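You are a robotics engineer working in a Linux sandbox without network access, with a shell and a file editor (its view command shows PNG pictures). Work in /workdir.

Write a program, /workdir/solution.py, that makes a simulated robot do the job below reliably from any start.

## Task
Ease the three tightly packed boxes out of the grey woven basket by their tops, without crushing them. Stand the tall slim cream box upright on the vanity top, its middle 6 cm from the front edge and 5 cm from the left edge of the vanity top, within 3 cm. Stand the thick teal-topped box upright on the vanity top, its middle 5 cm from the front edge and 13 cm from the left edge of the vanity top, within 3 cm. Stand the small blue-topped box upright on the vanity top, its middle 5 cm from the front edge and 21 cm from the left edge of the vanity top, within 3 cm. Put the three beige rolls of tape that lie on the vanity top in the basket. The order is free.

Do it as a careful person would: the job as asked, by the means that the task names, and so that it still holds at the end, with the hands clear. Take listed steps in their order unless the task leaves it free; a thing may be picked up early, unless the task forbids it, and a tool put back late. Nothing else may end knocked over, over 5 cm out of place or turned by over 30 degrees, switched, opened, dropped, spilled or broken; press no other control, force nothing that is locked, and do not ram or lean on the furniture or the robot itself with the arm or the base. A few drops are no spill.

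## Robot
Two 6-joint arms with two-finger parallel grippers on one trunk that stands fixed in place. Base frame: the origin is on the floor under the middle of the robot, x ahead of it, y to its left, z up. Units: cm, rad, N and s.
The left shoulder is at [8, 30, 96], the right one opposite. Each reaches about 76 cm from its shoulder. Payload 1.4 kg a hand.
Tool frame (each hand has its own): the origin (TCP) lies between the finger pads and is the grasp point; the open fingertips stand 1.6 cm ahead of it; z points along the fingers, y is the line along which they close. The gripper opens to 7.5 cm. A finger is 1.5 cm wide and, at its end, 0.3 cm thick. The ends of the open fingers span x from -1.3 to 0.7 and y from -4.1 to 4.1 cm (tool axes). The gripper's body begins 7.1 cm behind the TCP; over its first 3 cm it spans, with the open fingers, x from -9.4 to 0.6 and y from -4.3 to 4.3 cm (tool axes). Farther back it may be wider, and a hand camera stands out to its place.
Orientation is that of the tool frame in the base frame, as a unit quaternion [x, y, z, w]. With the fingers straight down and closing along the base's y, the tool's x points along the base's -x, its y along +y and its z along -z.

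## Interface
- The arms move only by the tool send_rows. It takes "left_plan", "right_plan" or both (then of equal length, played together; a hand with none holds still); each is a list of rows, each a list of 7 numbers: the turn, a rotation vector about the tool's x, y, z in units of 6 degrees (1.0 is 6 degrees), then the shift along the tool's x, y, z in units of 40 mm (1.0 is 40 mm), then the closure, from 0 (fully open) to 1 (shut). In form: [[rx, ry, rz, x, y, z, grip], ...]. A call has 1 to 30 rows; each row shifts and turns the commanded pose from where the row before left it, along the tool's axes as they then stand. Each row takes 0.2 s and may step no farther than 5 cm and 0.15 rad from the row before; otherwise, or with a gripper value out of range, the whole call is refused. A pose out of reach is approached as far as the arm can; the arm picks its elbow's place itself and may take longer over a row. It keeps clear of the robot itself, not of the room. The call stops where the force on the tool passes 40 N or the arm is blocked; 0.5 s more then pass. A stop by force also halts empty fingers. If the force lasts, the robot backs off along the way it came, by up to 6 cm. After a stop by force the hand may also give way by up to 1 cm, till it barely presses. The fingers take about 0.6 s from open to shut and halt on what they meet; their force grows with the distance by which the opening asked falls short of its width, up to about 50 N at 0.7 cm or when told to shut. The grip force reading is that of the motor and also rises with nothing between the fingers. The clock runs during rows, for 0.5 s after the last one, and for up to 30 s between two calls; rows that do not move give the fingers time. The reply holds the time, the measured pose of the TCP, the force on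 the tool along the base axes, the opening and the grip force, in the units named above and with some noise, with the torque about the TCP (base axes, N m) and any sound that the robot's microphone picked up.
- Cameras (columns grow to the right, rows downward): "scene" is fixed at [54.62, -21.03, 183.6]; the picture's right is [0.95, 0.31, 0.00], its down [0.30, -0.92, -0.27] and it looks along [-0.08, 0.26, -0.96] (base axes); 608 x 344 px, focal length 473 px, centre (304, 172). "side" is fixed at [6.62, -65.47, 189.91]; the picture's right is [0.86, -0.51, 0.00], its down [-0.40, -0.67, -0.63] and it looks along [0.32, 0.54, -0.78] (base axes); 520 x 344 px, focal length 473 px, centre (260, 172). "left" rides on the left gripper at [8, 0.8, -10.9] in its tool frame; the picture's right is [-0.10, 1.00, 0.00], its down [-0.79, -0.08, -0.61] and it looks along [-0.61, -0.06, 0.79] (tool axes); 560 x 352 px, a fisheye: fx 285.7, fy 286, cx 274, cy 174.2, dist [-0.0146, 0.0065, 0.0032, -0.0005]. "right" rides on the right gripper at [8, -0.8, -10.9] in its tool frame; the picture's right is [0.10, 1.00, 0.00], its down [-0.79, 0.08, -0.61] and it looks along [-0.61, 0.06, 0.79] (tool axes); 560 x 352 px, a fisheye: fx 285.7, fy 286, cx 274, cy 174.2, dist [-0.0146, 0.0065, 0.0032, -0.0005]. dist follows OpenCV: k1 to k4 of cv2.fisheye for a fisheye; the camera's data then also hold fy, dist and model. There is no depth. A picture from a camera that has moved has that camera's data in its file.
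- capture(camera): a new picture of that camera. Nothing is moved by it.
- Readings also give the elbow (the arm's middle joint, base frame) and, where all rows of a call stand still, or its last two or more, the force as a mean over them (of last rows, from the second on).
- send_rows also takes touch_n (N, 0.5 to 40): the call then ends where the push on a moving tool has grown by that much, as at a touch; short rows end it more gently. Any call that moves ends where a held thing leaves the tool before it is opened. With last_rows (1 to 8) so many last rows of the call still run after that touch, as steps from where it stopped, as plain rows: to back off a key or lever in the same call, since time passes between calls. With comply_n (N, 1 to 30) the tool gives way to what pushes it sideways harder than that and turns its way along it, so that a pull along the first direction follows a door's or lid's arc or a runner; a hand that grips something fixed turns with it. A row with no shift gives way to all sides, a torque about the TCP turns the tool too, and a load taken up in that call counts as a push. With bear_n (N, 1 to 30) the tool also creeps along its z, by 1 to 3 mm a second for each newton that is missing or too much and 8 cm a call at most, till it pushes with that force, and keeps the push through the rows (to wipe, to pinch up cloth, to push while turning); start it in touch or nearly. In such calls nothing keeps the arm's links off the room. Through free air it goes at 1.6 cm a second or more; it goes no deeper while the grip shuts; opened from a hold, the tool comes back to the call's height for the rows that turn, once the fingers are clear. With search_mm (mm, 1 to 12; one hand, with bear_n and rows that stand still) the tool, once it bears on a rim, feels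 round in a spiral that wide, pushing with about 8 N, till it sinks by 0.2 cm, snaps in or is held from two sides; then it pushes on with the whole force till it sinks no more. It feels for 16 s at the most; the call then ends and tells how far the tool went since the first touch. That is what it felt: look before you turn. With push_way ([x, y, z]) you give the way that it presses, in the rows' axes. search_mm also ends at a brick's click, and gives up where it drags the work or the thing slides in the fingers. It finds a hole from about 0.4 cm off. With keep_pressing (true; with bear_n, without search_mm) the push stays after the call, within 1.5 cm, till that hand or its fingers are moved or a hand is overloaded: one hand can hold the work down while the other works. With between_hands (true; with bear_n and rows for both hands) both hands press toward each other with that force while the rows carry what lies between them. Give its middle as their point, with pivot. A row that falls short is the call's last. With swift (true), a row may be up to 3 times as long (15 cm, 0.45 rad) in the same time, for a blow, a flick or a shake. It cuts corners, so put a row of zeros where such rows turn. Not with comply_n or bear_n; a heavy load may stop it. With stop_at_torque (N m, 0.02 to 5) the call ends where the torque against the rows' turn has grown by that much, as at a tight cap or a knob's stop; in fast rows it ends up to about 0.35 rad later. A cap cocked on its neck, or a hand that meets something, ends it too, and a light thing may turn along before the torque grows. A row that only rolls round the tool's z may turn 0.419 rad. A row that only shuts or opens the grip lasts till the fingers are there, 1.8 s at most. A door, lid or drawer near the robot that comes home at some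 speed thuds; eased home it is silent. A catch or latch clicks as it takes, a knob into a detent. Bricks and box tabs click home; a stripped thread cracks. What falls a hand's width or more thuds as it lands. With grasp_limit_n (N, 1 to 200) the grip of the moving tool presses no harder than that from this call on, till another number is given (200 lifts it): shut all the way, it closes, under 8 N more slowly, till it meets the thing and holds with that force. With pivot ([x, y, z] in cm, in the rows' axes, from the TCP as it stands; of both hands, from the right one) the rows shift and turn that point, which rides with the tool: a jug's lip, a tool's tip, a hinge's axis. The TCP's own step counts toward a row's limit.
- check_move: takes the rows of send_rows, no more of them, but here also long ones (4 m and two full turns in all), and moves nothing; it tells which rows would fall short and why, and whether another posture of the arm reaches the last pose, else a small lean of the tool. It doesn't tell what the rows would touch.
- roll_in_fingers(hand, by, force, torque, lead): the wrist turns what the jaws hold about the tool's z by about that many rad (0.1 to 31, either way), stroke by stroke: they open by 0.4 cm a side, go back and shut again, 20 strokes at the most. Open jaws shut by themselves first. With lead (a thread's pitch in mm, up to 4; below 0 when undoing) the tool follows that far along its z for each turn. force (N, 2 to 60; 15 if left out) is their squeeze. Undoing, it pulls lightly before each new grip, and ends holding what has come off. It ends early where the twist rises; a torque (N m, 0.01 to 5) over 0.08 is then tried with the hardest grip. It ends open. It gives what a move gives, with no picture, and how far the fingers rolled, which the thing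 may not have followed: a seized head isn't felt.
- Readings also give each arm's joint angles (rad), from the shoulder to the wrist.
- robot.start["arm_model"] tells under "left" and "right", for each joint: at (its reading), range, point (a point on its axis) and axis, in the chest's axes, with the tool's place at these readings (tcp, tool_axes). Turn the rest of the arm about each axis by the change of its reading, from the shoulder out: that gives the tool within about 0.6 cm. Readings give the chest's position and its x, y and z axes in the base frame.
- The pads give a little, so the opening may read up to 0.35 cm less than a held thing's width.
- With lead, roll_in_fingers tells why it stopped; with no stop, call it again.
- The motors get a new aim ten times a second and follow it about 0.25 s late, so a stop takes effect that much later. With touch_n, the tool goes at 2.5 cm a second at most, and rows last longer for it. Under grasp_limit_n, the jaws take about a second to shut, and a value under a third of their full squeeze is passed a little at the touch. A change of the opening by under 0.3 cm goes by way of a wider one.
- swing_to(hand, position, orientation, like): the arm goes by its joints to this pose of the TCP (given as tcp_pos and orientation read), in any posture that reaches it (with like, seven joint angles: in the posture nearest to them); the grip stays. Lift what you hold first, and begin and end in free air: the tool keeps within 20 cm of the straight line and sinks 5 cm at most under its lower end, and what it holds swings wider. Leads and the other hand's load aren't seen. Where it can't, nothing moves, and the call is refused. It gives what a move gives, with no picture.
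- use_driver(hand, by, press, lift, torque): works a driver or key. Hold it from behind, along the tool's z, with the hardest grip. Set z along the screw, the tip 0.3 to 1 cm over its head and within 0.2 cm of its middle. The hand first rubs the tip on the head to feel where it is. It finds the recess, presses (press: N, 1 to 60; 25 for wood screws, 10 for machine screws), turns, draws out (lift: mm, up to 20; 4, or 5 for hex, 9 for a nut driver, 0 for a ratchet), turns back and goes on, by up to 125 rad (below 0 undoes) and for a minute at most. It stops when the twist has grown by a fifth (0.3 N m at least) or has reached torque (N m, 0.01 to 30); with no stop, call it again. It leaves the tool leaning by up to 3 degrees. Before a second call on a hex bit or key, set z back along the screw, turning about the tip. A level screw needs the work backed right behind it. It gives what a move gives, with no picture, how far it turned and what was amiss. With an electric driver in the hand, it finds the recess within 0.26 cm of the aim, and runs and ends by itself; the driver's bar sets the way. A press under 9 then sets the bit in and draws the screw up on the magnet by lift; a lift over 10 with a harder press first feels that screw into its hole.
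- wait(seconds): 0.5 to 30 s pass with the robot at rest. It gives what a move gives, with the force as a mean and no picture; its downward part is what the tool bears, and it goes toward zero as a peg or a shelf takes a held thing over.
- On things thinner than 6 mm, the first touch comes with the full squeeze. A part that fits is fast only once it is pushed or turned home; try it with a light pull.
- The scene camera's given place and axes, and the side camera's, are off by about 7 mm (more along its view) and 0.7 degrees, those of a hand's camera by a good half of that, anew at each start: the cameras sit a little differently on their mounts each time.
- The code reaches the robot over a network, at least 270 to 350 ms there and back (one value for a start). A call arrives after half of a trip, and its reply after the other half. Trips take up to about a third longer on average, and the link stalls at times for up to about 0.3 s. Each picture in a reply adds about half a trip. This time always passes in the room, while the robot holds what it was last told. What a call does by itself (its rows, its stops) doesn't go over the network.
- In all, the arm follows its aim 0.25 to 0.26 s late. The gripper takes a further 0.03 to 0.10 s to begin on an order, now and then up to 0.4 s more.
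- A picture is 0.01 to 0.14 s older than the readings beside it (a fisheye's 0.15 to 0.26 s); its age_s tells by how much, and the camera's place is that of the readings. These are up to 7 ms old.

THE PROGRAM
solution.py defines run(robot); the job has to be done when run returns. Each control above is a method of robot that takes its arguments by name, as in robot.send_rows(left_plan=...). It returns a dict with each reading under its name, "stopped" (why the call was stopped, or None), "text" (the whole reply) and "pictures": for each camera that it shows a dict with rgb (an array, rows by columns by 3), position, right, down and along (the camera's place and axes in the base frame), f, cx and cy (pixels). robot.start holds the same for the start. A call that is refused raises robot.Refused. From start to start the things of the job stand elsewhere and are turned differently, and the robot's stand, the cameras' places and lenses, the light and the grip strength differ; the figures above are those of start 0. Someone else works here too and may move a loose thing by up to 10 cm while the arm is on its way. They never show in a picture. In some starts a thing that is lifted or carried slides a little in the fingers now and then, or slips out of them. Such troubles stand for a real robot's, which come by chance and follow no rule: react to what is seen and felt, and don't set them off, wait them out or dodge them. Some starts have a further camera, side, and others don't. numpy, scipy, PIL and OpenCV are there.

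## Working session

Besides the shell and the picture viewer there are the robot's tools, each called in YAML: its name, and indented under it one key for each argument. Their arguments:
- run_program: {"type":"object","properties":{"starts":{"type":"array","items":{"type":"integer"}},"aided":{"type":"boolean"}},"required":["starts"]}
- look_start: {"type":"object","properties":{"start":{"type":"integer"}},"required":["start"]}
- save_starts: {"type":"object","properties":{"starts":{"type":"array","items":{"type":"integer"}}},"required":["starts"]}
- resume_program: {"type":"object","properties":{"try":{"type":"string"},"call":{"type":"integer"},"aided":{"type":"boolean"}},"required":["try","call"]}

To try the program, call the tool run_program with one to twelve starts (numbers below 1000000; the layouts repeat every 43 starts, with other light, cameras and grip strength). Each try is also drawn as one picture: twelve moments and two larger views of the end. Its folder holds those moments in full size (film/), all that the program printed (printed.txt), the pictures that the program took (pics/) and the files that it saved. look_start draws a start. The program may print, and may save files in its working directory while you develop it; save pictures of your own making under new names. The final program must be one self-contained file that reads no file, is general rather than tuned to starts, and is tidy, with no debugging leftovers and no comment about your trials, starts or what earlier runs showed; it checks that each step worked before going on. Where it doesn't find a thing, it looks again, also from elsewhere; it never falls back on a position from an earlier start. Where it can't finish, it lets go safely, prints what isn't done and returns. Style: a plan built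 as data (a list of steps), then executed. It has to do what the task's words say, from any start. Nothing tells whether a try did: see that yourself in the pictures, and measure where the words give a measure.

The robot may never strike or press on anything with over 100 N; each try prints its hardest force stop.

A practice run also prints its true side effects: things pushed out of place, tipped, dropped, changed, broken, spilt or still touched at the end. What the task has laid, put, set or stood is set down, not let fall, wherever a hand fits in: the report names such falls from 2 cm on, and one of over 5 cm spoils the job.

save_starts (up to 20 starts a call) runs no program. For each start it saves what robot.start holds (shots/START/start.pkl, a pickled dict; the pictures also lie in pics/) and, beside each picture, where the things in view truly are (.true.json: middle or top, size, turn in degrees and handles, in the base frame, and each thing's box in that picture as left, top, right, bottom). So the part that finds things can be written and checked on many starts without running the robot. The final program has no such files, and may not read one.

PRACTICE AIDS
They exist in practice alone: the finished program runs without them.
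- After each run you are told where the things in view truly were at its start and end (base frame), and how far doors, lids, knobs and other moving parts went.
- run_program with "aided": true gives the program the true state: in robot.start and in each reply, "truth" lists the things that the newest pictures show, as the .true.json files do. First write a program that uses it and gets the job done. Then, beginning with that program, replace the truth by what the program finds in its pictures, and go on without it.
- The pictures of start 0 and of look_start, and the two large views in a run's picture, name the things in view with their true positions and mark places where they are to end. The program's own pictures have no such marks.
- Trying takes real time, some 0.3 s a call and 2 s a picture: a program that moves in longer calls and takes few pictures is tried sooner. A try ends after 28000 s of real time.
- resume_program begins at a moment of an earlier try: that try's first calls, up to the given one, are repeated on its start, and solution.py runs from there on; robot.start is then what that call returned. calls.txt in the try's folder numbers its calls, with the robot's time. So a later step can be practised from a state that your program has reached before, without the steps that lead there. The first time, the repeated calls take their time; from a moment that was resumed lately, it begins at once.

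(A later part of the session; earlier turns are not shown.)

run_program:
  starts: [1007,1008,1009,1010,1011,1012,1013,1014,1015,1016,1017,1018]

```text
start 1007: the program ran to its end; ended at 357 s after 224 calls; force stops 0; side effects: none; picture: runs/041_start1007/film.png
truly, at the start (base frame, cm): scent refill box middle [72.2, 12.7, 94.5], turned 0.0 degrees; vanity top left end top [71.0, 18.5, 85.0], turned -90.0 degrees; cotton buds box middle [72.2, 17.1, 92.8], turned 0.0 degrees; gauze box middle [72.2, 9.8, 90.3], turned 0.0 degrees; plaster tape roll middle [65.5, 4.0, 85.8], turned -90.0 degrees; woven basket middle [72.2, 14.0, 89.4], turned -90.0 degrees; plaster tape roll middle [59.7, 3.0, 85.8], turned -90.0 degrees; plaster tape roll middle [60.9, -3.9, 85.8], turned -1.0 degrees; hand cream sachet middle [70.0, -55.0, 85.2], turned -90.0 degrees; squeezed toothpaste tube middle [61.9, -64.0, 85.9], turned -90.0 degrees; hand brush middle [50.2, 58.2, 74.8], turned -90.0 degrees; candle glass middle [64.8, 45.8, 111.7], turned -90.0 degrees; dustpan middle [53.2, 58.2, 73.6], turned -90.0 degrees; room spray bottle middle [65.4, 33.3, 117.9], turned -160.0 degrees
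truly, at the end (base frame, cm): scent refill box middle [62.5, 25.8, 94.1], turned 13.0 degrees; vanity top left end top [71.0, 18.5, 85.0], turned -90.0 degrees; cotton buds box middle [61.5, 18.3, 92.4], turned 5.0 degrees; gauze box middle [61.5, 10.5, 89.9], turned -1.0 degrees; plaster tape roll middle [73.6, 12.3, 88.7], turned -92.0 degrees; woven basket middle [71.6, 14.2, 89.4], turned -90.0 degrees; plaster tape roll middle [69.3, 11.5, 87.1], turned -91.0 degrees; plaster tape roll middle [73.2, 13.2, 86.2], turned 70.0 degrees; room spray bottle middle [65.4, 33.3, 117.9], turned -160.0 degrees; spray trigger middle [64.5, 35.8, 123.8], turned to -0.0 degrees (shut 0.0, open 22.0); candle glass middle [64.8, 45.8, 111.7], turned -90.0 degrees; squeezed toothpaste tube middle [61.9, -64.0, 85.9], turned -90.0 degrees
truly, parts that move: spray trigger turns from 0 (shut) to 22 (open) degrees: -0 at the start, -0 to -0 on the way, -0 at the end; soap dispenser pump slides from 0 (shut) to 14 (open) mm: -0 at the start, -0 to -0 on the way, -0 at the end; first aid tin lid turns from 0 (shut) to 100 (open) degrees: -0 at the start, -0 to -0 on the way, -0 at the end; heater stop valve turns from 0 (shut) to 90 (open) degrees: 90 at the start, 90 to 90 on the way, 90 at the end; green purge knob turns from 0 (shut) to 90 (open) degrees: 0 at the start, 0 to 0 on the way, 0 at the end; basin tap lever turns from 0 (shut) to 25 (open) degrees: -0 at the start, -0 to -0 on the way, -0 at the end; basin tap heat collar turns from 45 (shut) to -45 (open) degrees: 0 at the start, 0 to 0 on the way, 0 at the end; left vanity door turns from 0 (shut) to 88 (open) degrees: 0 at the start, 0 to 0 on the way, 0 at the end

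start 1008: the program ran to its end; ended at 361 s after 209 calls; force stops 0; side effects: none; picture: runs/041_start1008/film.png
truly, at the start (base frame, cm): scent refill box middle [67.2, 1.2, 94.5], turned 0.0 degrees; vanity top left end top [66.0, 8.5, 85.0], turned -90.0 degrees; cotton buds box middle [67.2, 5.6, 92.8], turned 0.0 degrees; gauze box middle [67.2, -1.7, 90.3], turned 0.0 degrees; plaster tape roll middle [60.5, -7.5, 85.8], turned -90.0 degrees; woven basket middle [67.2, 2.5, 89.4], turned -90.0 degrees; plaster tape roll middle [54.7, -8.5, 85.8], turned -90.0 degrees; plaster tape roll middle [54.6, -15.7, 85.8], turned -3.0 degrees; hand brush middle [45.2, 48.2, 74.8], turned -90.0 degrees; dustpan middle [48.2, 48.2, 73.6], turned -90.0 degrees; candle glass middle [59.8, 35.8, 111.7], turned -90.0 degrees; first aid tin middle [56.2, 46.8, 111.1], turned -90.0 degrees; first aid tin lid middle [56.2, 46.8, 115.5], turned to -0.0 degrees (shut 0.0, open 100.0); room spray bottle middle [60.4, 23.3, 117.9], turned -160.0 degrees; hand cream sachet middle [65.0, -65.0, 85.2], turned -90.0 degrees
truly, at the end (base frame, cm): scent refill box middle [57.0, 15.5, 94.1], turned 14.0 degrees; vanity top left end top [66.0, 8.5, 85.0], turned -90.0 degrees; cotton buds box middle [56.5, 7.8, 92.4], turned 2.0 degrees; gauze box middle [56.4, 0.2, 89.9], turned 0.0 degrees; plaster tape roll middle [68.5, 2.7, 89.4], turned -59.0 degrees; woven basket middle [67.0, 2.7, 89.4], turned -90.0 degrees; plaster tape roll middle [67.7, 2.6, 87.8], turned -65.0 degrees; plaster tape roll middle [68.6, 2.3, 86.2], turned 65.0 degrees; candle glass middle [59.8, 35.8, 111.7], turned -90.0 degrees; first aid tin middle [56.2, 46.8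, 111.1], turned -90.0 degrees; room spray bottle middle [60.4, 23.3, 117.9], turned -160.0 degrees; first aid tin lid middle [56.2, 46.8, 115.5], turned to -0.0 degrees (shut 0.0, open 100.0); spray trigger middle [59.5, 25.8, 123.8], turned to -0.0 degrees (shut 0.0, open 22.0); toothpaste box middle [58.4, 56.4, 113.0], turned -87.0 degrees; hand brush middle [45.2, 48.2, 74.8], turned -90.0 degrees; eucalyptus lotion bottle middle [66.5, 45.2, 115.9], turned -70.0 degrees
truly, parts that move: first aid tin lid turns from 0 (shut) to 100 (open) degrees: -0 at the start, -0 to -0 on the way, -0 at the end; spray trigger turns from 0 (shut) to 22 (open) degrees: -0 at the start, -0 to -0 on the way, -0 at the end; soap dispenser pump slides from 0 (shut) to 14 (open) mm: -0 at the start, -0 to -0 on the way, -0 at the end; heater stop valve turns from 0 (shut) to 90 (open) degrees: 90 at the start, 90 to 90 on the way, 90 at the end; green purge knob turns from 0 (shut) to 90 (open) degrees: 0 at the start, 0 to 0 on the way, 0 at the end; left vanity door turns from 0 (shut) to 88 (open) degrees: 0 at the start, 0 to 0 on the way, 0 at the end

start 1009: the program ran to its end; ended at 323 s after 196 calls; force stops 0; side effects: none; picture: runs/041_start1009/film.png
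truly, at the start (base frame, cm): scent refill box middle [67.2, 11.2, 94.5], turned 0.0 degrees; vanity top left end top [66.0, 18.5, 85.0], turned -90.0 degrees; cotton buds box middle [67.2, 15.6, 92.8], turned 0.0 degrees; gauze box middle [67.2, 8.3, 90.3], turned 0.0 degrees; plaster tape roll middle [60.5, 2.5, 85.8], turned -90.0 degrees; woven basket middle [67.2, 12.5, 89.4], turned -90.0 degrees; plaster tape roll middle [54.7, 1.5, 85.8], turned -90.0 degrees; plaster tape roll middle [54.6, -7.7, 85.8], turned 93.0 degrees; hand cream sachet middle [65.0, -55.0, 85.2], turned -90.0 degrees; squeezed toothpaste tube middle [56.9, -64.0, 85.9], turned -90.0 degrees; hand brush middle [45.2, 58.2, 74.8], turned -90.0 degrees; candle glass middle [59.8, 45.8, 111.7], turned -90.0 degrees; dustpan middle [48.2, 58.2, 73.6], turned -90.0 degrees; room spray bottle middle [60.4, 33.3, 117.9], turned -160.0 degrees; squeezed toothpaste tube cap middle [63.8, -64.0, 86.7], turned -90.0 degrees; first aid tin middle [56.2, 56.8, 111.1], turned -90.0 degrees
truly, at the end (base frame, cm): scent refill box middle [57.5, 25.7, 94.1], turned 13.0 degrees; vanity top left end top [66.0, 18.5, 85.0], turned -90.0 degrees; cotton buds box middle [56.4, 18.1, 92.4], turned 4.0 degrees; gauze box middle [56.9, 10.4, 89.9], turned 0.0 degrees; plaster tape roll middle [69.2, 15.6, 87.1], turned -69.0 degrees; woven basket middle [66.8, 12.6, 89.4], turned -90.0 degrees; plaster tape roll middle [68.7, 11.3, 86.2], turned -70.0 degrees; plaster tape roll middle [64.4, 10.3, 87.1], turned 116.0 degrees; room spray bottle middle [60.4, 33.3, 117.9], turned -160.0 degrees; spray trigger middle [59.5, 35.8, 123.8], turned to -0.0 degrees (shut 0.0, open 22.0); squeezed toothpaste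 tube middle [56.9, -64.0, 85.9], turned -90.0 degrees; candle glass middle [59.8, 45.8, 111.7], turned -90.0 degrees; hand cream sachet middle [65.0, -55.0, 85.2], turned -90.0 degrees; squeezed toothpaste tube cap middle [63.8, -64.0, 86.7], turned -90.0 degrees
truly, parts that move: first aid tin lid turns from 0 (shut) to 100 (open) degrees: -0 at the start, -0 to -0 on the way, -0 at the end; spray trigger turns from 0 (shut) to 22 (open) degrees: -0 at the start, -0 to -0 on the way, -0 at the end; soap dispenser pump slides from 0 (shut) to 14 (open) mm: -0 at the start, -0 to -0 on the way, -0 at the end; left vanity door turns from 0 (shut) to 88 (open) degrees: 0 at the start, 0 to 0 on the way, 0 at the end; basin tap lever turns from 0 (shut) to 25 (open) degrees: -0 at the start, -0 to -0 on the way, -0 at the end; basin tap heat collar turns from 45 (shut) to -45 (open) degrees: 0 at the start, 0 to 0 on the way, 0 at the end

start 1010: the program ran to its end; ended at 339 s after 203 calls; force stops 0; side effects: none; picture: runs/041_start1010/film.png
truly, at the start (base frame, cm): scent refill box middle [67.2, 1.2, 94.5], turned 0.0 degrees; vanity top left end top [66.0, 8.5, 85.0], turned -90.0 degrees; cotton buds box middle [67.2, 5.6, 92.8], turned 0.0 degrees; gauze box middle [67.2, -1.7, 90.3], turned 0.0 degrees; plaster tape roll middle [60.5, -7.5, 85.8], turned -90.0 degrees; woven basket middle [67.2, 2.5, 89.4], turned -90.0 degrees; plaster tape roll middle [54.7, -8.5, 85.8], turned -90.0 degrees; plaster tape roll middle [54.1, -18.9, 85.8], turned 97.0 degrees; hand brush middle [45.2, 48.2, 74.8], turned -90.0 degrees; dustpan middle [48.2, 48.2, 73.6], turned -90.0 degrees; candle glass middle [59.8, 35.8, 111.7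], turned -90.0 degrees; room spray bottle middle [60.4, 23.3, 117.9], turned -160.0 degrees; hand cream sachet middle [65.0, -65.0, 85.2], turned -90.0 degrees
truly, at the end (base frame, cm): scent refill box middle [56.9, 15.3, 94.1], turned 14.0 degrees; vanity top left end top [66.0, 8.5, 85.0], turned -90.0 degrees; cotton buds box middle [56.3, 7.8, 92.4], turned 2.0 degrees; gauze box middle [56.7, 0.0, 89.9], turned -1.0 degrees; plaster tape roll middle [69.2, 3.0, 87.9], turned -69.0 degrees; woven basket middle [66.7, 2.9, 89.4], turned -90.0 degrees; plaster tape roll middle [67.2, 3.6, 86.2], turned -64.0 degrees; plaster tape roll middle [64.4, 0.4, 87.1], turned 139.0 degrees; candle glass middle [59.8, 35.8, 111.7], turned -90.0 degrees; first aid tin middle [56.2, 46.8, 111.1], turned -90.0 degrees; first aid tin lid middle [56.2, 46.8, 115.5], turned to -0.0 degrees (shut 0.0, open 100.0); room spray bottle middle [60.4, 23.3, 117.9], turned -160.0 degrees; spray trigger middle [59.5, 25.8, 123.8], turned to -0.0 degrees (shut 0.0, open 22.0); hand brush middle [45.2, 48.2, 74.8], turned -90.0 degrees; toothpaste box middle [58.4, 56.4, 113.0], turned -87.0 degrees; eucalyptus lotion bottle middle [66.5, 45.2, 115.9], turned -70.0 degrees
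truly, parts that move: spray trigger turns from 0 (shut) to 22 (open) degrees: -0 at the start, -0 to -0 on the way, -0 at the end; soap dispenser pump slides from 0 (shut) to 14 (open) mm: -0 at the start, -0 to -0 on the way, -0 at the end; heater stop valve turns from 0 (shut) to 90 (open) degrees: 90 at the start, 90 to 90 on the way, 90 at the end; green purge knob turns from 0 (shut) to 90 (open) degrees: 0 at the start, 0 to 0 on the way, 0 at the end; first aid tin lid turns from 0 (shut) to 100 (open) degrees: -0 at the start, -0 to -0 on the way, -0 at the end; left vanity door turns from 0 (shut) to 88 (open) degrees: 0 at the start, 0 to 0 on the way, 0 at the end; basin tap lever turns from 0 (shut) to 25 (open) degrees: -0 at the start, -0 to -0 on the way, -0 at the end

start 1011: the program ran to its end; ended at 335 s after 194 calls; force stops 0; side effects: none; picture: runs/041_start1011/film.png
truly, at the start (base frame, cm): scent refill box middle [62.2, 6.2, 94.5], turned 0.0 degrees; vanity top left end top [61.0, 13.5, 85.0], turned -90.0 degrees; cotton buds box middle [62.2, 10.6, 92.8], turned 0.0 degrees; gauze box middle [62.2, 3.3, 90.3], turned 0.0 degrees; plaster tape roll middle [55.5, -2.5, 85.8], turned -90.0 degrees; woven basket middle [62.2, 7.5, 89.4], turned -90.0 degrees; plaster tape roll middle [49.7, -3.5, 85.8], turned -90.0 degrees; plaster tape roll middle [49.7, -11.2, 85.8], turned -6.0 degrees; hand brush middle [40.2, 53.2, 74.8], turned -90.0 degrees; dustpan middle [43.2, 53.2, 73.6], turned -90.0 degrees; hand cream sachet middle [60.0, -60.0, 85.2], turned -90.0 degrees; squeezed toothpaste tube middle [51.9, -69.0, 85.9], turned -90.0 degrees; squeezed toothpaste tube cap middle [58.8, -69.0, 86.7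], turned -90.0 degrees
truly, at the end (base frame, cm): scent refill box middle [51.9, 20.6, 94.1], turned 13.0 degrees; vanity top left end top [61.0, 13.5, 85.0], turned -90.0 degrees; cotton buds box middle [51.5, 13.1, 92.4], turned 5.0 degrees; gauze box middle [51.4, 4.9, 89.9], turned 0.0 degrees; plaster tape roll middle [58.8, 4.1, 87.8], turned -82.0 degrees; woven basket middle [62.0, 7.6, 89.4], turned -90.0 degrees; plaster tape roll middle [63.3, 8.1, 86.2], turned -84.0 degrees; plaster tape roll middle [62.7, 7.2, 87.8], turned 27.0 degrees; candle glass middle [54.8, 40.8, 111.7], turned -90.0 degrees; room spray bottle middle [55.4, 28.3, 117.9], turned -160.0 degrees; first aid tin middle [51.2, 51.8, 111.1], turned -90.0 degrees; first aid tin lid middle [51.2, 51.8, 115.5], turned to -0.0 degrees (shut 0.0, open 100.0); spray trigger middle [54.5, 30.8, 123.8], turned to -0.0 degrees (shut 0.0, open 22.0); eucalyptus lotion bottle middle [61.5, 50.2, 115.9], turned -70.0 degrees; hand brush middle [40.2, 53.2, 74.8], turned -90.0 degrees; toothpaste box middle [53.4, 61.4, 113.0], turned -87.0 degrees
truly, parts that move: spray trigger turns from 0 (shut) to 22 (open) degrees: -0 at the start, -0 to -0 on the way, -0 at the end; soap dispenser pump slides from 0 (shut) to 14 (open) mm: -0 at the start, -0 to -0 on the way, -0 at the end; first aid tin lid turns from 0 (shut) to 100 (open) degrees: -0 at the start, -0 to -0 on the way, -0 at the end; heater stop valve turns from 0 (shut) to 90 (open) degrees: 90 at the start, 90 to 90 on the way, 90 at the end; green purge knob turns from 0 (shut) to 90 (open) degrees: 0 at the start, 0 to 0 on the way, 0 at the end; left vanity door turns from 0 (shut) to 88 (open) degrees: 0 at the start, 0 to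 0 on the way, 0 at the end; basin tap lever turns from 0 (shut) to 25 (open) degrees: -0 at the start, -0 to -0 on the way, -0 at the end; basin tap heat collar turns from 45 (shut) to -45 (open) degrees: 0 at the start, 0 to 0 on the way, 0 at the end

start 1012: the program ran to its end; ended at 362 s after 212 calls; force stops 0; side effects: none; picture: runs/041_start1012/film.png
truly, at the start (base frame, cm): scent refill box middle [67.2, 12.5, 94.5], turned 0.0 degrees; vanity top left end top [66.0, 18.5, 85.0], turned -90.0 degrees; cotton buds box middle [67.2, 16.9, 92.8], turned 0.0 degrees; gauze box middle [67.2, 9.6, 90.3], turned 0.0 degrees; plaster tape roll middle [60.5, 3.8, 85.8], turned -90.0 degrees; woven basket middle [67.2, 13.8, 89.4], turned -90.0 degrees; plaster tape roll middle [54.7, 2.8, 85.8], turned -90.0 degrees; plaster tape roll middle [54.6, -4.7, 85.8], turned 93.0 degrees; hand cream sachet middle [65.0, -55.0, 85.2], turned -90.0 degrees; squeezed toothpaste tube middle [56.9, -64.0, 85.9], turned -90.0 degrees; hand brush middle [45.2, 58.2, 74.8], turned -90.0 degrees; candle glass middle [59.8, 45.8, 111.7], turned -90.0 degrees; room spray bottle middle [60.4, 33.3, 117.9], turned -160.0 degrees; dustpan middle [48.2, 58.2, 73.6], turned -90.0 degrees; squeezed toothpaste tube cap middle [63.8, -64.0, 86.7], turned -90.0 degrees; first aid tin middle [56.2, 56.8, 111.1], turned -90.0 degrees
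truly, at the end (base frame, cm): scent refill box middle [57.4, 26.2, 94.1], turned 11.0 degrees; vanity top left end top [66.0, 18.5, 85.0], turned -90.0 degrees; cotton buds box middle [56.9, 18.5, 92.4], turned 3.0 degrees; gauze box middle [56.7, 10.6, 89.9], turned -2.0 degrees; plaster tape roll middle [69.4, 11.5, 87.8], turned -71.0 degrees; woven basket middle [66.9, 13.9, 89.4], turned -91.0 degrees; plaster tape roll middle [68.7, 16.9, 87.2], turned -77.0 degrees; plaster tape roll middle [68.3, 13.0, 86.2], turned 177.0 degrees; room spray bottle middle [60.4, 33.3, 117.9], turned -160.0 degrees; spray trigger middle [59.5, 35.8, 123.8], turned to -0.0 degrees (shut 0.0, open 22.0); squeezed toothpaste tube middle [56.9, -64.0, 85.9], turned -90.0 degrees; candle glass middle [59.8, 45.8, 111.7], turned -90.0 degrees; hand cream sachet middle [65.0, -55.0, 85.2], turned -90.0 degrees; squeezed toothpaste tube cap middle [63.8, -64.0, 86.7], turned -90.0 degrees
truly, parts that move: spray trigger turns from 0 (shut) to 22 (open) degrees: -0 at the start, -0 to -0 on the way, -0 at the end; first aid tin lid turns from 0 (shut) to 100 (open) degrees: -0 at the start, -0 to -0 on the way, -0 at the end; soap dispenser pump slides from 0 (shut) to 14 (open) mm: -0 at the start, -0 to -0 on the way, -0 at the end; basin tap lever turns from 0 (shut) to 25 (open) degrees: -0 at the start, -0 to -0 on the way, -0 at the end; left vanity door turns from 0 (shut) to 88 (open) degrees: 0 at the start, 0 to 0 on the way, 0 at the end; basin tap heat collar turns from 45 (shut) to -45 (open) degrees: 0 at the start, 0 to 0 on the way, 0 at the end

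start 1013: the program ran to its end; ended at 355 s after 208 calls; force stops 0; side effects: none; picture: runs/041_start1013/film.png
truly, at the start (base frame, cm): scent refill box middle [67.2, -2.9, 94.5], turned 0.0 degrees; vanity top left end top [66.0, 3.5, 85.0], turned -90.0 degrees; cotton buds box middle [67.2, 1.5, 92.8], turned 0.0 degrees; gauze box middle [67.2, -5.8, 90.3], turned 0.0 degrees; plaster tape roll middle [60.5, -11.6, 85.8], turned -90.0 degrees; woven basket middle [67.2, -1.6, 89.4], turned -90.0 degrees; plaster tape roll middle [54.7, -12.6, 85.8], turned -90.0 degrees; plaster tape roll middle [55.5, -21.0, 85.8], turned 84.0 degrees; hand brush middle [45.2, 43.2, 74.8], turned -90.0 degrees; dustpan middle [48.2, 43.2, 73.6], turned -90.0 degrees; first aid tin middle [56.2, 41.8, 111.1], turned -90.0 degrees; candle glass middle [59.8, 30.8, 111.7], turned -90.0 degrees; first aid tin lid middle [56.2, 41.8, 115.5], turned to -0.0 degrees (shut 0.0, open 100.0); room spray bottle middle [60.4, 18.3, 117.9], turned -160.0 degrees; toothpaste box middle [58.4, 51.4, 113.0], turned -87.0 degrees
truly, at the end (base frame, cm): scent refill box middle [56.7, 10.7, 94.1], turned 13.0 degrees; vanity top left end top [66.0, 3.5, 85.0], turned -90.0 degrees; cotton buds box middle [56.4, 3.0, 92.4], turned 5.0 degrees; gauze box middle [56.2, -4.8, 89.9], turned 0.0 degrees; plaster tape roll middle [68.0, -1.1, 89.4], turned -57.0 degrees; woven basket middle [67.0, -1.2, 89.4], turned -91.0 degrees; plaster tape roll middle [66.7, -1.7, 87.8], turned -69.0 degrees; plaster tape roll middle [68.0, -0.7, 86.2], turned 141.0 degrees; first aid tin middle [56.2, 41.8, 111.1], turned -90.0 degrees; candle glass middle [59.8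, 30.8, 111.7], turned -90.0 degrees; first aid tin lid middle [56.2, 41.8, 115.5], turned to -0.0 degrees (shut 0.0, open 100.0); room spray bottle middle [60.4, 18.3, 117.9], turned -160.0 degrees; toothpaste box middle [58.4, 51.4, 113.0], turned -87.0 degrees; hand brush middle [45.2, 43.2, 74.8], turned -90.0 degrees; spray trigger middle [59.5, 20.8, 123.8], turned to -0.0 degrees (shut 0.0, open 22.0); dustpan middle [48.2, 43.2, 73.6], turned -90.0 degrees
truly, parts that move: first aid tin lid turns from 0 (shut) to 100 (open) degrees: -0 at the start, -0 to -0 on the way, -0 at the end; spray trigger turns from 0 (shut) to 22 (open) degrees: -0 at the start, -0 to -0 on the way, -0 at the end; soap dispenser pump slides from 0 (shut) to 14 (open) mm: -0 at the start, -0 to -0 on the way, -0 at the end; heater stop valve turns from 0 (shut) to 90 (open) degrees: 90 at the start, 90 to 90 on the way, 90 at the end; green purge knob turns from 0 (shut) to 90 (open) degrees: 0 at the start, 0 to 0 on the way, 0 at the end

start 1014: the program ran to its end; ended at 338 s after 214 calls; force stops 0; side effects: none; picture: runs/041_start1014/film.png
truly, at the start (base frame, cm): scent refill box middle [62.2, 7.1, 94.5], turned 0.0 degrees; vanity top left end top [61.0, 13.5, 85.0], turned -90.0 degrees; cotton buds box middle [62.2, 11.5, 92.8], turned 0.0 degrees; gauze box middle [62.2, 4.2, 90.3], turned 0.0 degrees; plaster tape roll middle [55.5, -1.6, 85.8], turned -90.0 degrees; woven basket middle [62.2, 8.4, 89.4], turned -90.0 degrees; plaster tape roll middle [49.7, -2.6, 85.8], turned -90.0 degrees; plaster tape roll middle [49.7, -8.6, 85.8], turned -90.0 degrees; hand brush middle [40.2, 53.2, 74.8], turned -90.0 degrees; dustpan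 middle [43.2, 53.2, 73.6], turned -90.0 degrees; hand cream sachet middle [60.0, -60.0, 85.2], turned -90.0 degrees; squeezed toothpaste tube middle [51.9, -69.0, 85.9], turned -90.0 degrees; squeezed toothpaste tube cap middle [58.8, -69.0, 86.7], turned -90.0 degrees
truly, at the end (base frame, cm): scent refill box middle [52.3, 20.8, 94.1], turned 12.0 degrees; vanity top left end top [61.0, 13.5, 85.0], turned -90.0 degrees; cotton buds box middle [51.7, 13.2, 92.4], turned 4.0 degrees; gauze box middle [52.1, 5.3, 89.9], turned 0.0 degrees; plaster tape roll middle [61.3, 8.2, 87.3], turned -77.0 degrees; woven basket middle [61.7, 8.7, 89.4], turned -91.0 degrees; plaster tape roll middle [59.5, 5.4, 86.2], turned -82.0 degrees; plaster tape roll middle [64.6, 8.5, 87.8], turned -77.0 degrees; room spray bottle middle [55.4, 28.3, 117.9], turned -160.0 degrees; spray trigger middle [54.5, 30.8, 123.8], turned to -0.0 degrees (shut 0.0, open 22.0); squeezed toothpaste tube middle [51.9, -69.0, 85.9], turned -90.0 degrees; hand cream sachet middle [60.0, -60.0, 85.2], turned -90.0 degrees; candle glass middle [54.8, 40.8, 111.7], turned -90.0 degrees; squeezed toothpaste tube cap middle [58.8, -69.0, 86.7], turned -90.0 degrees
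truly, parts that move: spray trigger turns from 0 (shut) to 22 (open) degrees: -0 at the start, -0 to -0 on the way, -0 at the end; soap dispenser pump slides from 0 (shut) to 14 (open) mm: -0 at the start, -0 to -0 on the way, -0 at the end; first aid tin lid turns from 0 (shut) to 100 (open) degrees: -0 at the start, -0 to -0 on the way, -0 at the end; heater stop valve turns from 0 (shut) to 90 (open) degrees: 90 at the start, 90 to 90 on the way, 90 at the end; green purge knob turns from 0 (shut) to 90 (open) degrees: 0 at the start, 0 to 0 on the way, 0 at the end; basin tap lever turns from 0 (shut) to 25 (open) degrees: -0 at the start, -0 to -0 on the way, -0 at the end; left vanity door turns from 0 (shut) to 88 (open) degrees: 0 at the start, 0 to 0 on the way, 0 at the end; basin tap heat collar turns from 45 (shut) to -45 (open) degrees: 0 at the start, 0 to 0 on the way, 0 at the end

start 1015: the program ran to its end; ended at 333 s after 205 calls; force stops 0; side effects: none; picture: runs/041_start1015/film.png
truly, at the start (base frame, cm): scent refill box middle [67.2, 6.2, 94.5], turned 0.0 degrees; vanity top left end top [66.0, 13.5, 85.0], turned -90.0 degrees; cotton buds box middle [67.2, 10.6, 92.8], turned 0.0 degrees; gauze box middle [67.2, 3.3, 90.3], turned 0.0 degrees; plaster tape roll middle [60.5, -2.5, 85.8], turned -90.0 degrees; woven basket middle [67.2, 7.5, 89.4], turned -90.0 degrees; plaster tape roll middle [54.7, -3.5, 85.8], turned -90.0 degrees; plaster tape roll middle [54.8, -11.2, 85.8], turned 179.0 degrees; hand brush middle [45.2, 53.2, 74.8], turned -90.0 degrees; dustpan middle [48.2, 53.2, 73.6], turned -90.0 degrees; candle glass middle [59.8, 40.8, 111.7], turned -90.0 degrees; hand cream sachet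 middle [65.0, -60.0, 85.2], turned -90.0 degrees; first aid tin middle [56.2, 51.8, 111.1], turned -90.0 degrees; room spray bottle middle [60.4, 28.3, 117.9], turned -160.0 degrees; squeezed toothpaste tube middle [56.9, -69.0, 85.9], turned -90.0 degrees; first aid tin lid middle [56.2, 51.8, 115.5], turned to -0.0 degrees (shut 0.0, open 100.0)
truly, at the end (base frame, cm): scent refill box middle [57.3, 20.1, 94.1], turned 14.0 degrees; vanity top left end top [66.0, 13.5, 85.0], turned -90.0 degrees; cotton buds box middle [56.7, 12.5, 92.4], turned 6.0 degrees; gauze box middle [57.2, 4.9, 89.9], turned 1.0 degrees; plaster tape roll middle [70.7, 4.9, 87.8], turned -82.0 degrees; woven basket middle [66.9, 7.7, 89.4], turned -89.0 degrees; plaster tape roll middle [66.4, 6.5, 86.2], turned -63.0 degrees; plaster tape roll middle [66.4, 5.9, 87.8], turned -138.0 degrees; room spray bottle middle [60.4, 28.3, 117.9], turned -160.0 degrees; spray trigger middle [59.5, 30.8, 123.8], turned to -0.0 degrees (shut 0.0, open 22.0); candle glass middle [59.8, 40.8, 111.7], turned -90.0 degrees; squeezed toothpaste tube middle [56.9, -69.0, 85.9], turned -90.0 degrees; hand cream sachet middle [65.0, -60.0, 85.2], turned -90.0 degrees
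truly, parts that move: first aid tin lid turns from 0 (shut) to 100 (open) degrees: -0 at the start, -0 to -0 on the way, -0 at the end; spray trigger turns from 0 (shut) to 22 (open) degrees: -0 at the start, -0 to -0 on the way, -0 at the end; soap dispenser pump slides from 0 (shut) to 14 (open) mm: -0 at the start, -0 to -0 on the way, -0 at the end; green purge knob turns from 0 (shut) to 90 (open) degrees: 0 at the start, 0 to 0 on the way, 0 at the end; heater stop valve turns from 0 (shut) to 90 (open) degrees: 90 at the start, 90 to 90 on the way, 90 at the end; left vanity door turns from 0 (shut) to 88 (open) degrees: 0 at the start, 0 to 0 on the way, 0 at the end; basin tap lever turns from 0 (shut) to 25 (open) degrees: -0 at the start, -0 to -0 on the way, -0 at the end; basin tap heat collar turns from 45 (shut) to -45 (open) degrees: 0 at the start, 0 to 0 on the way, 0 at the end

start 1016: the program ran to its end; ended at 349 s after 215 calls; force stops 0; side effects: none; picture: runs/041_start1016/film.png
truly, at the start (base frame, cm): scent refill box middle [67.2, 2.4, 94.5], turned 0.0 degrees; vanity top left end top [66.0, 8.5, 85.0], turned -90.0 degrees; cotton buds box middle [67.2, 6.8, 92.8], turned 0.0 degrees; gauze box middle [67.2, -0.5, 90.3], turned 0.0 degrees; plaster tape roll middle [60.5, -6.3, 85.8], turned -90.0 degrees; woven basket middle [67.2, 3.7, 89.4], turned -90.0 degrees; plaster tape roll middle [54.7, -7.3, 85.8], turned -90.0 degrees; plaster tape roll middle [54.8, -15.0, 85.8], turned 106.0 degrees; hand brush middle [45.2, 48.2, 74.8], turned -90.0 degrees; dustpan middle [48.2, 48.2, 73.6], turned -90.0 degrees; candle glass middle [59.8, 35.8, 111.7], turned -90.0 degrees; first aid tin middle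 [56.2, 46.8, 111.1], turned -90.0 degrees; first aid tin lid middle [56.2, 46.8, 115.5], turned to -0.0 degrees (shut 0.0, open 100.0); room spray bottle middle [60.4, 23.3, 117.9], turned -160.0 degrees; hand cream sachet middle [65.0, -65.0, 85.2], turned -90.0 degrees
truly, at the end (base frame, cm): scent refill box middle [56.8, 15.4, 94.1], turned 13.0 degrees; vanity top left end top [66.0, 8.5, 85.0], turned -90.0 degrees; cotton buds box middle [56.7, 8.2, 92.4], turned 5.0 degrees; gauze box middle [56.2, 0.2, 89.9], turned 0.0 degrees; plaster tape roll middle [68.1, 3.7, 89.4], turned -73.0 degrees; woven basket middle [66.8, 3.9, 89.4], turned -90.0 degrees; plaster tape roll middle [66.9, 3.5, 87.8], turned -75.0 degrees; plaster tape roll middle [67.3, 3.9, 86.2], turned 152.0 degrees; candle glass middle [59.8, 35.8, 111.7], turned -90.0 degrees; first aid tin middle [56.2, 46.8, 111.1], turned -90.0 degrees; room spray bottle middle [60.4, 23.3, 117.9], turned -160.0 degrees; first aid tin lid middle [56.2, 46.8, 115.5], turned to -0.0 degrees (shut 0.0, open 100.0); spray trigger middle [59.5, 25.8, 123.8], turned to -0.0 degrees (shut 0.0, open 22.0); hand brush middle [45.2, 48.2, 74.8], turned -90.0 degrees; toothpaste box middle [58.4, 56.4, 113.0], turned -87.0 degrees; eucalyptus lotion bottle middle [66.5, 45.2, 115.9], turned -70.0 degrees
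truly, parts that move: first aid tin lid turns from 0 (shut) to 100 (open) degrees: -0 at the start, -0 to -0 on the way, -0 at the end; spray trigger turns from 0 (shut) to 22 (open) degrees: -0 at the start, -0 to -0 on the way, -0 at the end; soap dispenser pump slides from 0 (shut) to 14 (open) mm: -0 at the start, -0 to -0 on the way, -0 at the end; heater stop valve turns from 0 (shut) to 90 (open) degrees: 90 at the start, 90 to 90 on the way, 90 at the end; green purge knob turns from 0 (shut) to 90 (open) degrees: 0 at the start, 0 to 0 on the way, 0 at the end; left vanity door turns from 0 (shut) to 88 (open) degrees: 0 at the start, 0 to 0 on the way, 0 at the end

start 1017: the program ran to its end; ended at 395 s after 234 calls; force stops 0; side effects: none; picture: runs/041_start1017/film.png
truly, at the start (base frame, cm): scent refill box middle [67.2, 2.9, 94.5], turned 0.0 degrees; vanity top left end top [66.0, 8.5, 85.0], turned -90.0 degrees; cotton buds box middle [67.2, 7.3, 92.8], turned 0.0 degrees; gauze box middle [67.2, 0.0, 90.3], turned 0.0 degrees; plaster tape roll middle [60.5, -5.8, 85.8], turned -90.0 degrees; woven basket middle [67.2, 4.2, 89.4], turned -90.0 degrees; plaster tape roll middle [54.7, -6.8, 85.8], turned -90.0 degrees; plaster tape roll middle [54.9, -15.3, 85.8], turned 111.0 degrees; hand brush middle [45.2, 48.2, 74.8], turned -90.0 degrees; dustpan middle [48.2, 48.2, 73.6], turned -90.0 degrees; candle glass middle [59.8, 35.8, 111.7], turned -90.0 degrees; first aid tin middle [56.2, 46.8, 111.1], turned -90.0 degrees; first aid tin lid middle [56.2, 46.8, 115.5], turned to -0.0 degrees (shut 0.0, open 100.0); room spray bottle middle [60.4, 23.3, 117.9], turned -160.0 degrees; hand cream sachet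 middle [65.0, -65.0, 85.2], turned -90.0 degrees
truly, at the end (base frame, cm): scent refill box middle [57.0, 15.5, 94.1], turned 13.0 degrees; vanity top left end top [66.0, 8.5, 85.0], turned -90.0 degrees; cotton buds box middle [56.5, 8.0, 92.4], turned 4.0 degrees; gauze box middle [56.3, 0.0, 89.9], turned 0.0 degrees; plaster tape roll middle [64.4, 1.4, 87.8], turned -121.0 degrees; woven basket middle [66.7, 4.6, 89.4], turned -90.0 degrees; plaster tape roll middle [65.7, 2.2, 86.2], turned -73.0 degrees; plaster tape roll middle [69.7, 4.4, 87.8], turned 112.0 degrees; candle glass middle [59.8, 35.8, 111.7], turned -90.0 degrees; first aid tin middle [56.2, 46.8, 111.1], turned -90.0 degrees; first aid tin lid middle [56.2, 46.8, 115.5], turned to -0.0 degrees (shut 0.0, open 100.0); room spray bottle middle [60.4, 23.3, 117.9], turned -160.0 degrees; spray trigger middle [59.5, 25.8, 123.8], turned to -0.0 degrees (shut 0.0, open 22.0); hand brush middle [45.2, 48.2, 74.8], turned -90.0 degrees; toothpaste box middle [58.4, 56.4, 113.0], turned -87.0 degrees; dustpan middle [48.2, 48.2, 73.6], turned -90.0 degrees
truly, parts that move: first aid tin lid turns from 0 (shut) to 100 (open) degrees: -0 at the start, -0 to -0 on the way, -0 at the end; spray trigger turns from 0 (shut) to 22 (open) degrees: -0 at the start, -0 to -0 on the way, -0 at the end; soap dispenser pump slides from 0 (shut) to 14 (open) mm: -0 at the start, -0 to -0 on the way, -0 at the end; heater stop valve turns from 0 (shut) to 90 (open) degrees: 90 at the start, 90 to 90 on the way, 90 at the end; green purge knob turns from 0 (shut) to 90 (open) degrees: 0 at the start, 0 to 0 on the way, 0 at the end
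stand the blue box 5 cm from the front edge and 21 cm from the left edge: a move was stopped: stopped in row 7 (left hand): the held thing left the tool; the commanded pose is now the measured one

start 1018: the program ran to its end; ended at 340 s after 198 calls; force stops 0; side effects: none; picture: runs/041_start1018/film.png
truly, at the start (base frame, cm): scent refill box middle [67.2, 6.2, 94.5], turned 0.0 degrees; vanity top left end top [66.0, 13.5, 85.0], turned -90.0 degrees; cotton buds box middle [67.2, 10.6, 92.8], turned 0.0 degrees; gauze box middle [67.2, 3.3, 90.3], turned 0.0 degrees; plaster tape roll middle [60.5, -2.5, 85.8], turned -90.0 degrees; woven basket middle [67.2, 7.5, 89.4], turned -90.0 degrees; plaster tape roll middle [54.7, -3.5, 85.8], turned -90.0 degrees; plaster tape roll middle [54.1, -11.3, 85.8], turned -5.0 degrees; hand brush middle [45.2, 53.2, 74.8], turned -90.0 degrees; dustpan middle [48.2, 53.2, 73.6], turned -90.0 degrees; candle glass middle [59.8, 40.8, 111.7], turned -90.0 degrees; first aid tin middle [56.2, 51.8, 111.1], turned -90.0 degrees; hand cream sachet middle [65.0, -60.0, 85.2], turned -90.0 degrees; room spray bottle middle [60.4, 28.3, 117.9], turned -160.0 degrees; squeezed toothpaste tube middle [56.9, -69.0, 85.9], turned -90.0 degrees
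truly, at the end (base frame, cm): scent refill box middle [57.2, 20.4, 94.1], turned 13.0 degrees; vanity top left end top [66.0, 13.5, 85.0], turned -90.0 degrees; cotton buds box middle [56.6, 12.7, 92.4], turned 5.0 degrees; gauze box middle [57.1, 5.1, 89.9], turned 0.0 degrees; plaster tape roll middle [69.0, 6.3, 87.8], turned -69.0 degrees; woven basket middle [66.7, 7.7, 89.4], turned -90.0 degrees; plaster tape roll middle [65.0, 10.5, 87.0], turned -52.0 degrees; plaster tape roll middle [67.7, 6.4, 86.2], turned 27.0 degrees; room spray bottle middle [60.4, 28.3, 117.9], turned -160.0 degrees; candle glass middle [59.8, 40.8, 111.7], turned -90.0 degrees; first aid tin middle [56.2, 51.8, 111.1], turned -90.0 degrees; first aid tin lid middle [56.2, 51.8, 115.5], turned to -0.0 degrees (shut 0.0, open 100.0); spray trigger middle [59.5, 30.8, 123.8], turned to -0.0 degrees (shut 0.0, open 22.0)
truly, parts that move: spray trigger turns from 0 (shut) to 22 (open) degrees: -0 at the start, -0 to -0 on the way, -0 at the end; soap dispenser pump slides from 0 (shut) to 14 (open) mm: -0 at the start, -0 to -0 on the way, -0 at the end; heater stop valve turns from 0 (shut) to 90 (open) degrees: 90 at the start, 90 to 90 on the way, 90 at the end; first aid tin lid turns from 0 (shut) to 100 (open) degrees: -0 at the start, -0 to -0 on the way, -0 at the end; green purge knob turns from 0 (shut) to 90 (open) degrees: 0 at the start, 0 to 0 on the way, 0 at the end; basin tap lever turns from 0 (shut) to 25 (open) degrees: -0 at the start, -0 to -0 on the way, -0 at the end; left vanity door turns from 0 (shut) to 88 (open) degrees: 0 at the start, 0 to 0 on the way, 0 at the end; basin tap heat collar turns from 45 (shut) to -45 (open) degrees: 0 at the start,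 0 to 0 on the way, 0 at the end
```

View /workdir/runs/041_start1017/film.png

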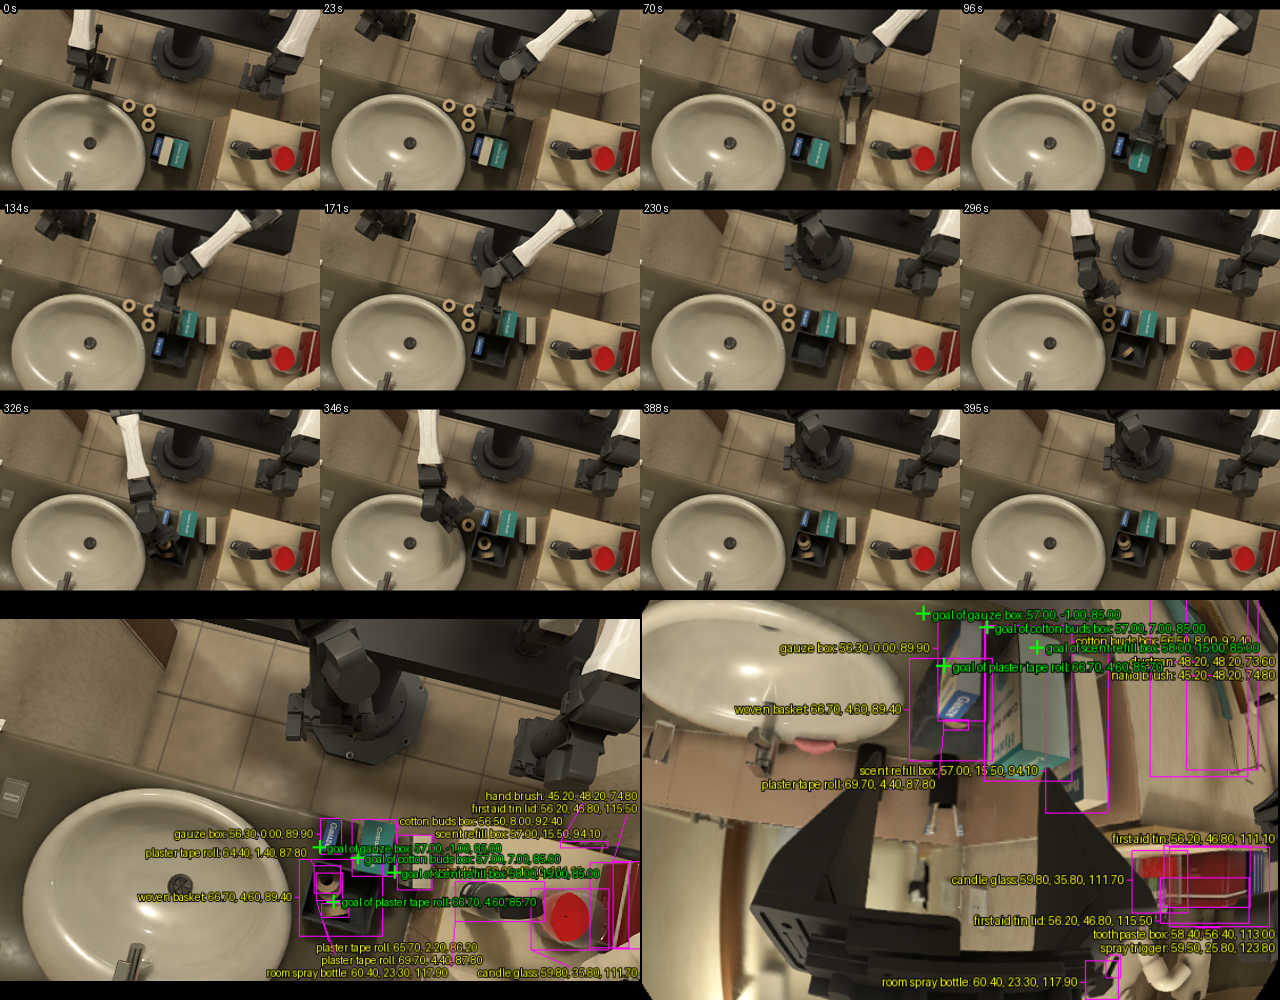

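```bash
cd /workdir; for d in runs/041_*; do echo "$d: $(cat $d/printed.txt | cut -c1-200)"; done; ls runs/041_start1017 runs/041_start1017/film; cmp solution.py bak/solution8.py && echo same
```

```text
runs/041_start1007: 
runs/041_start1008: 
runs/041_start1009: 
runs/041_start1010: 
runs/041_start1011: 
runs/041_start1012: 
runs/041_start1013: 
runs/041_start1014: 
runs/041_start1015: 
runs/041_start1016: 
runs/041_start1017: stand the blue box 5 cm from the front edge and 21 cm from the left edge: a move was stopped: stopped in row 7 (left hand): the held thing left the tool; the commanded pose is now the measured one
runs/041_start1018: 
runs/041_start1017:
calls.txt
film
film.png
pics
printed.txt
solution.py

runs/041_start1017/film:
00_0s.png
01_23s.png
02_70s.png
03_96s.png
04_134s.png
05_171s.png
06_230s.png
07_296s.png
08_326s.png
09_346s.png
10_388s.png
11_395s.png
same
```

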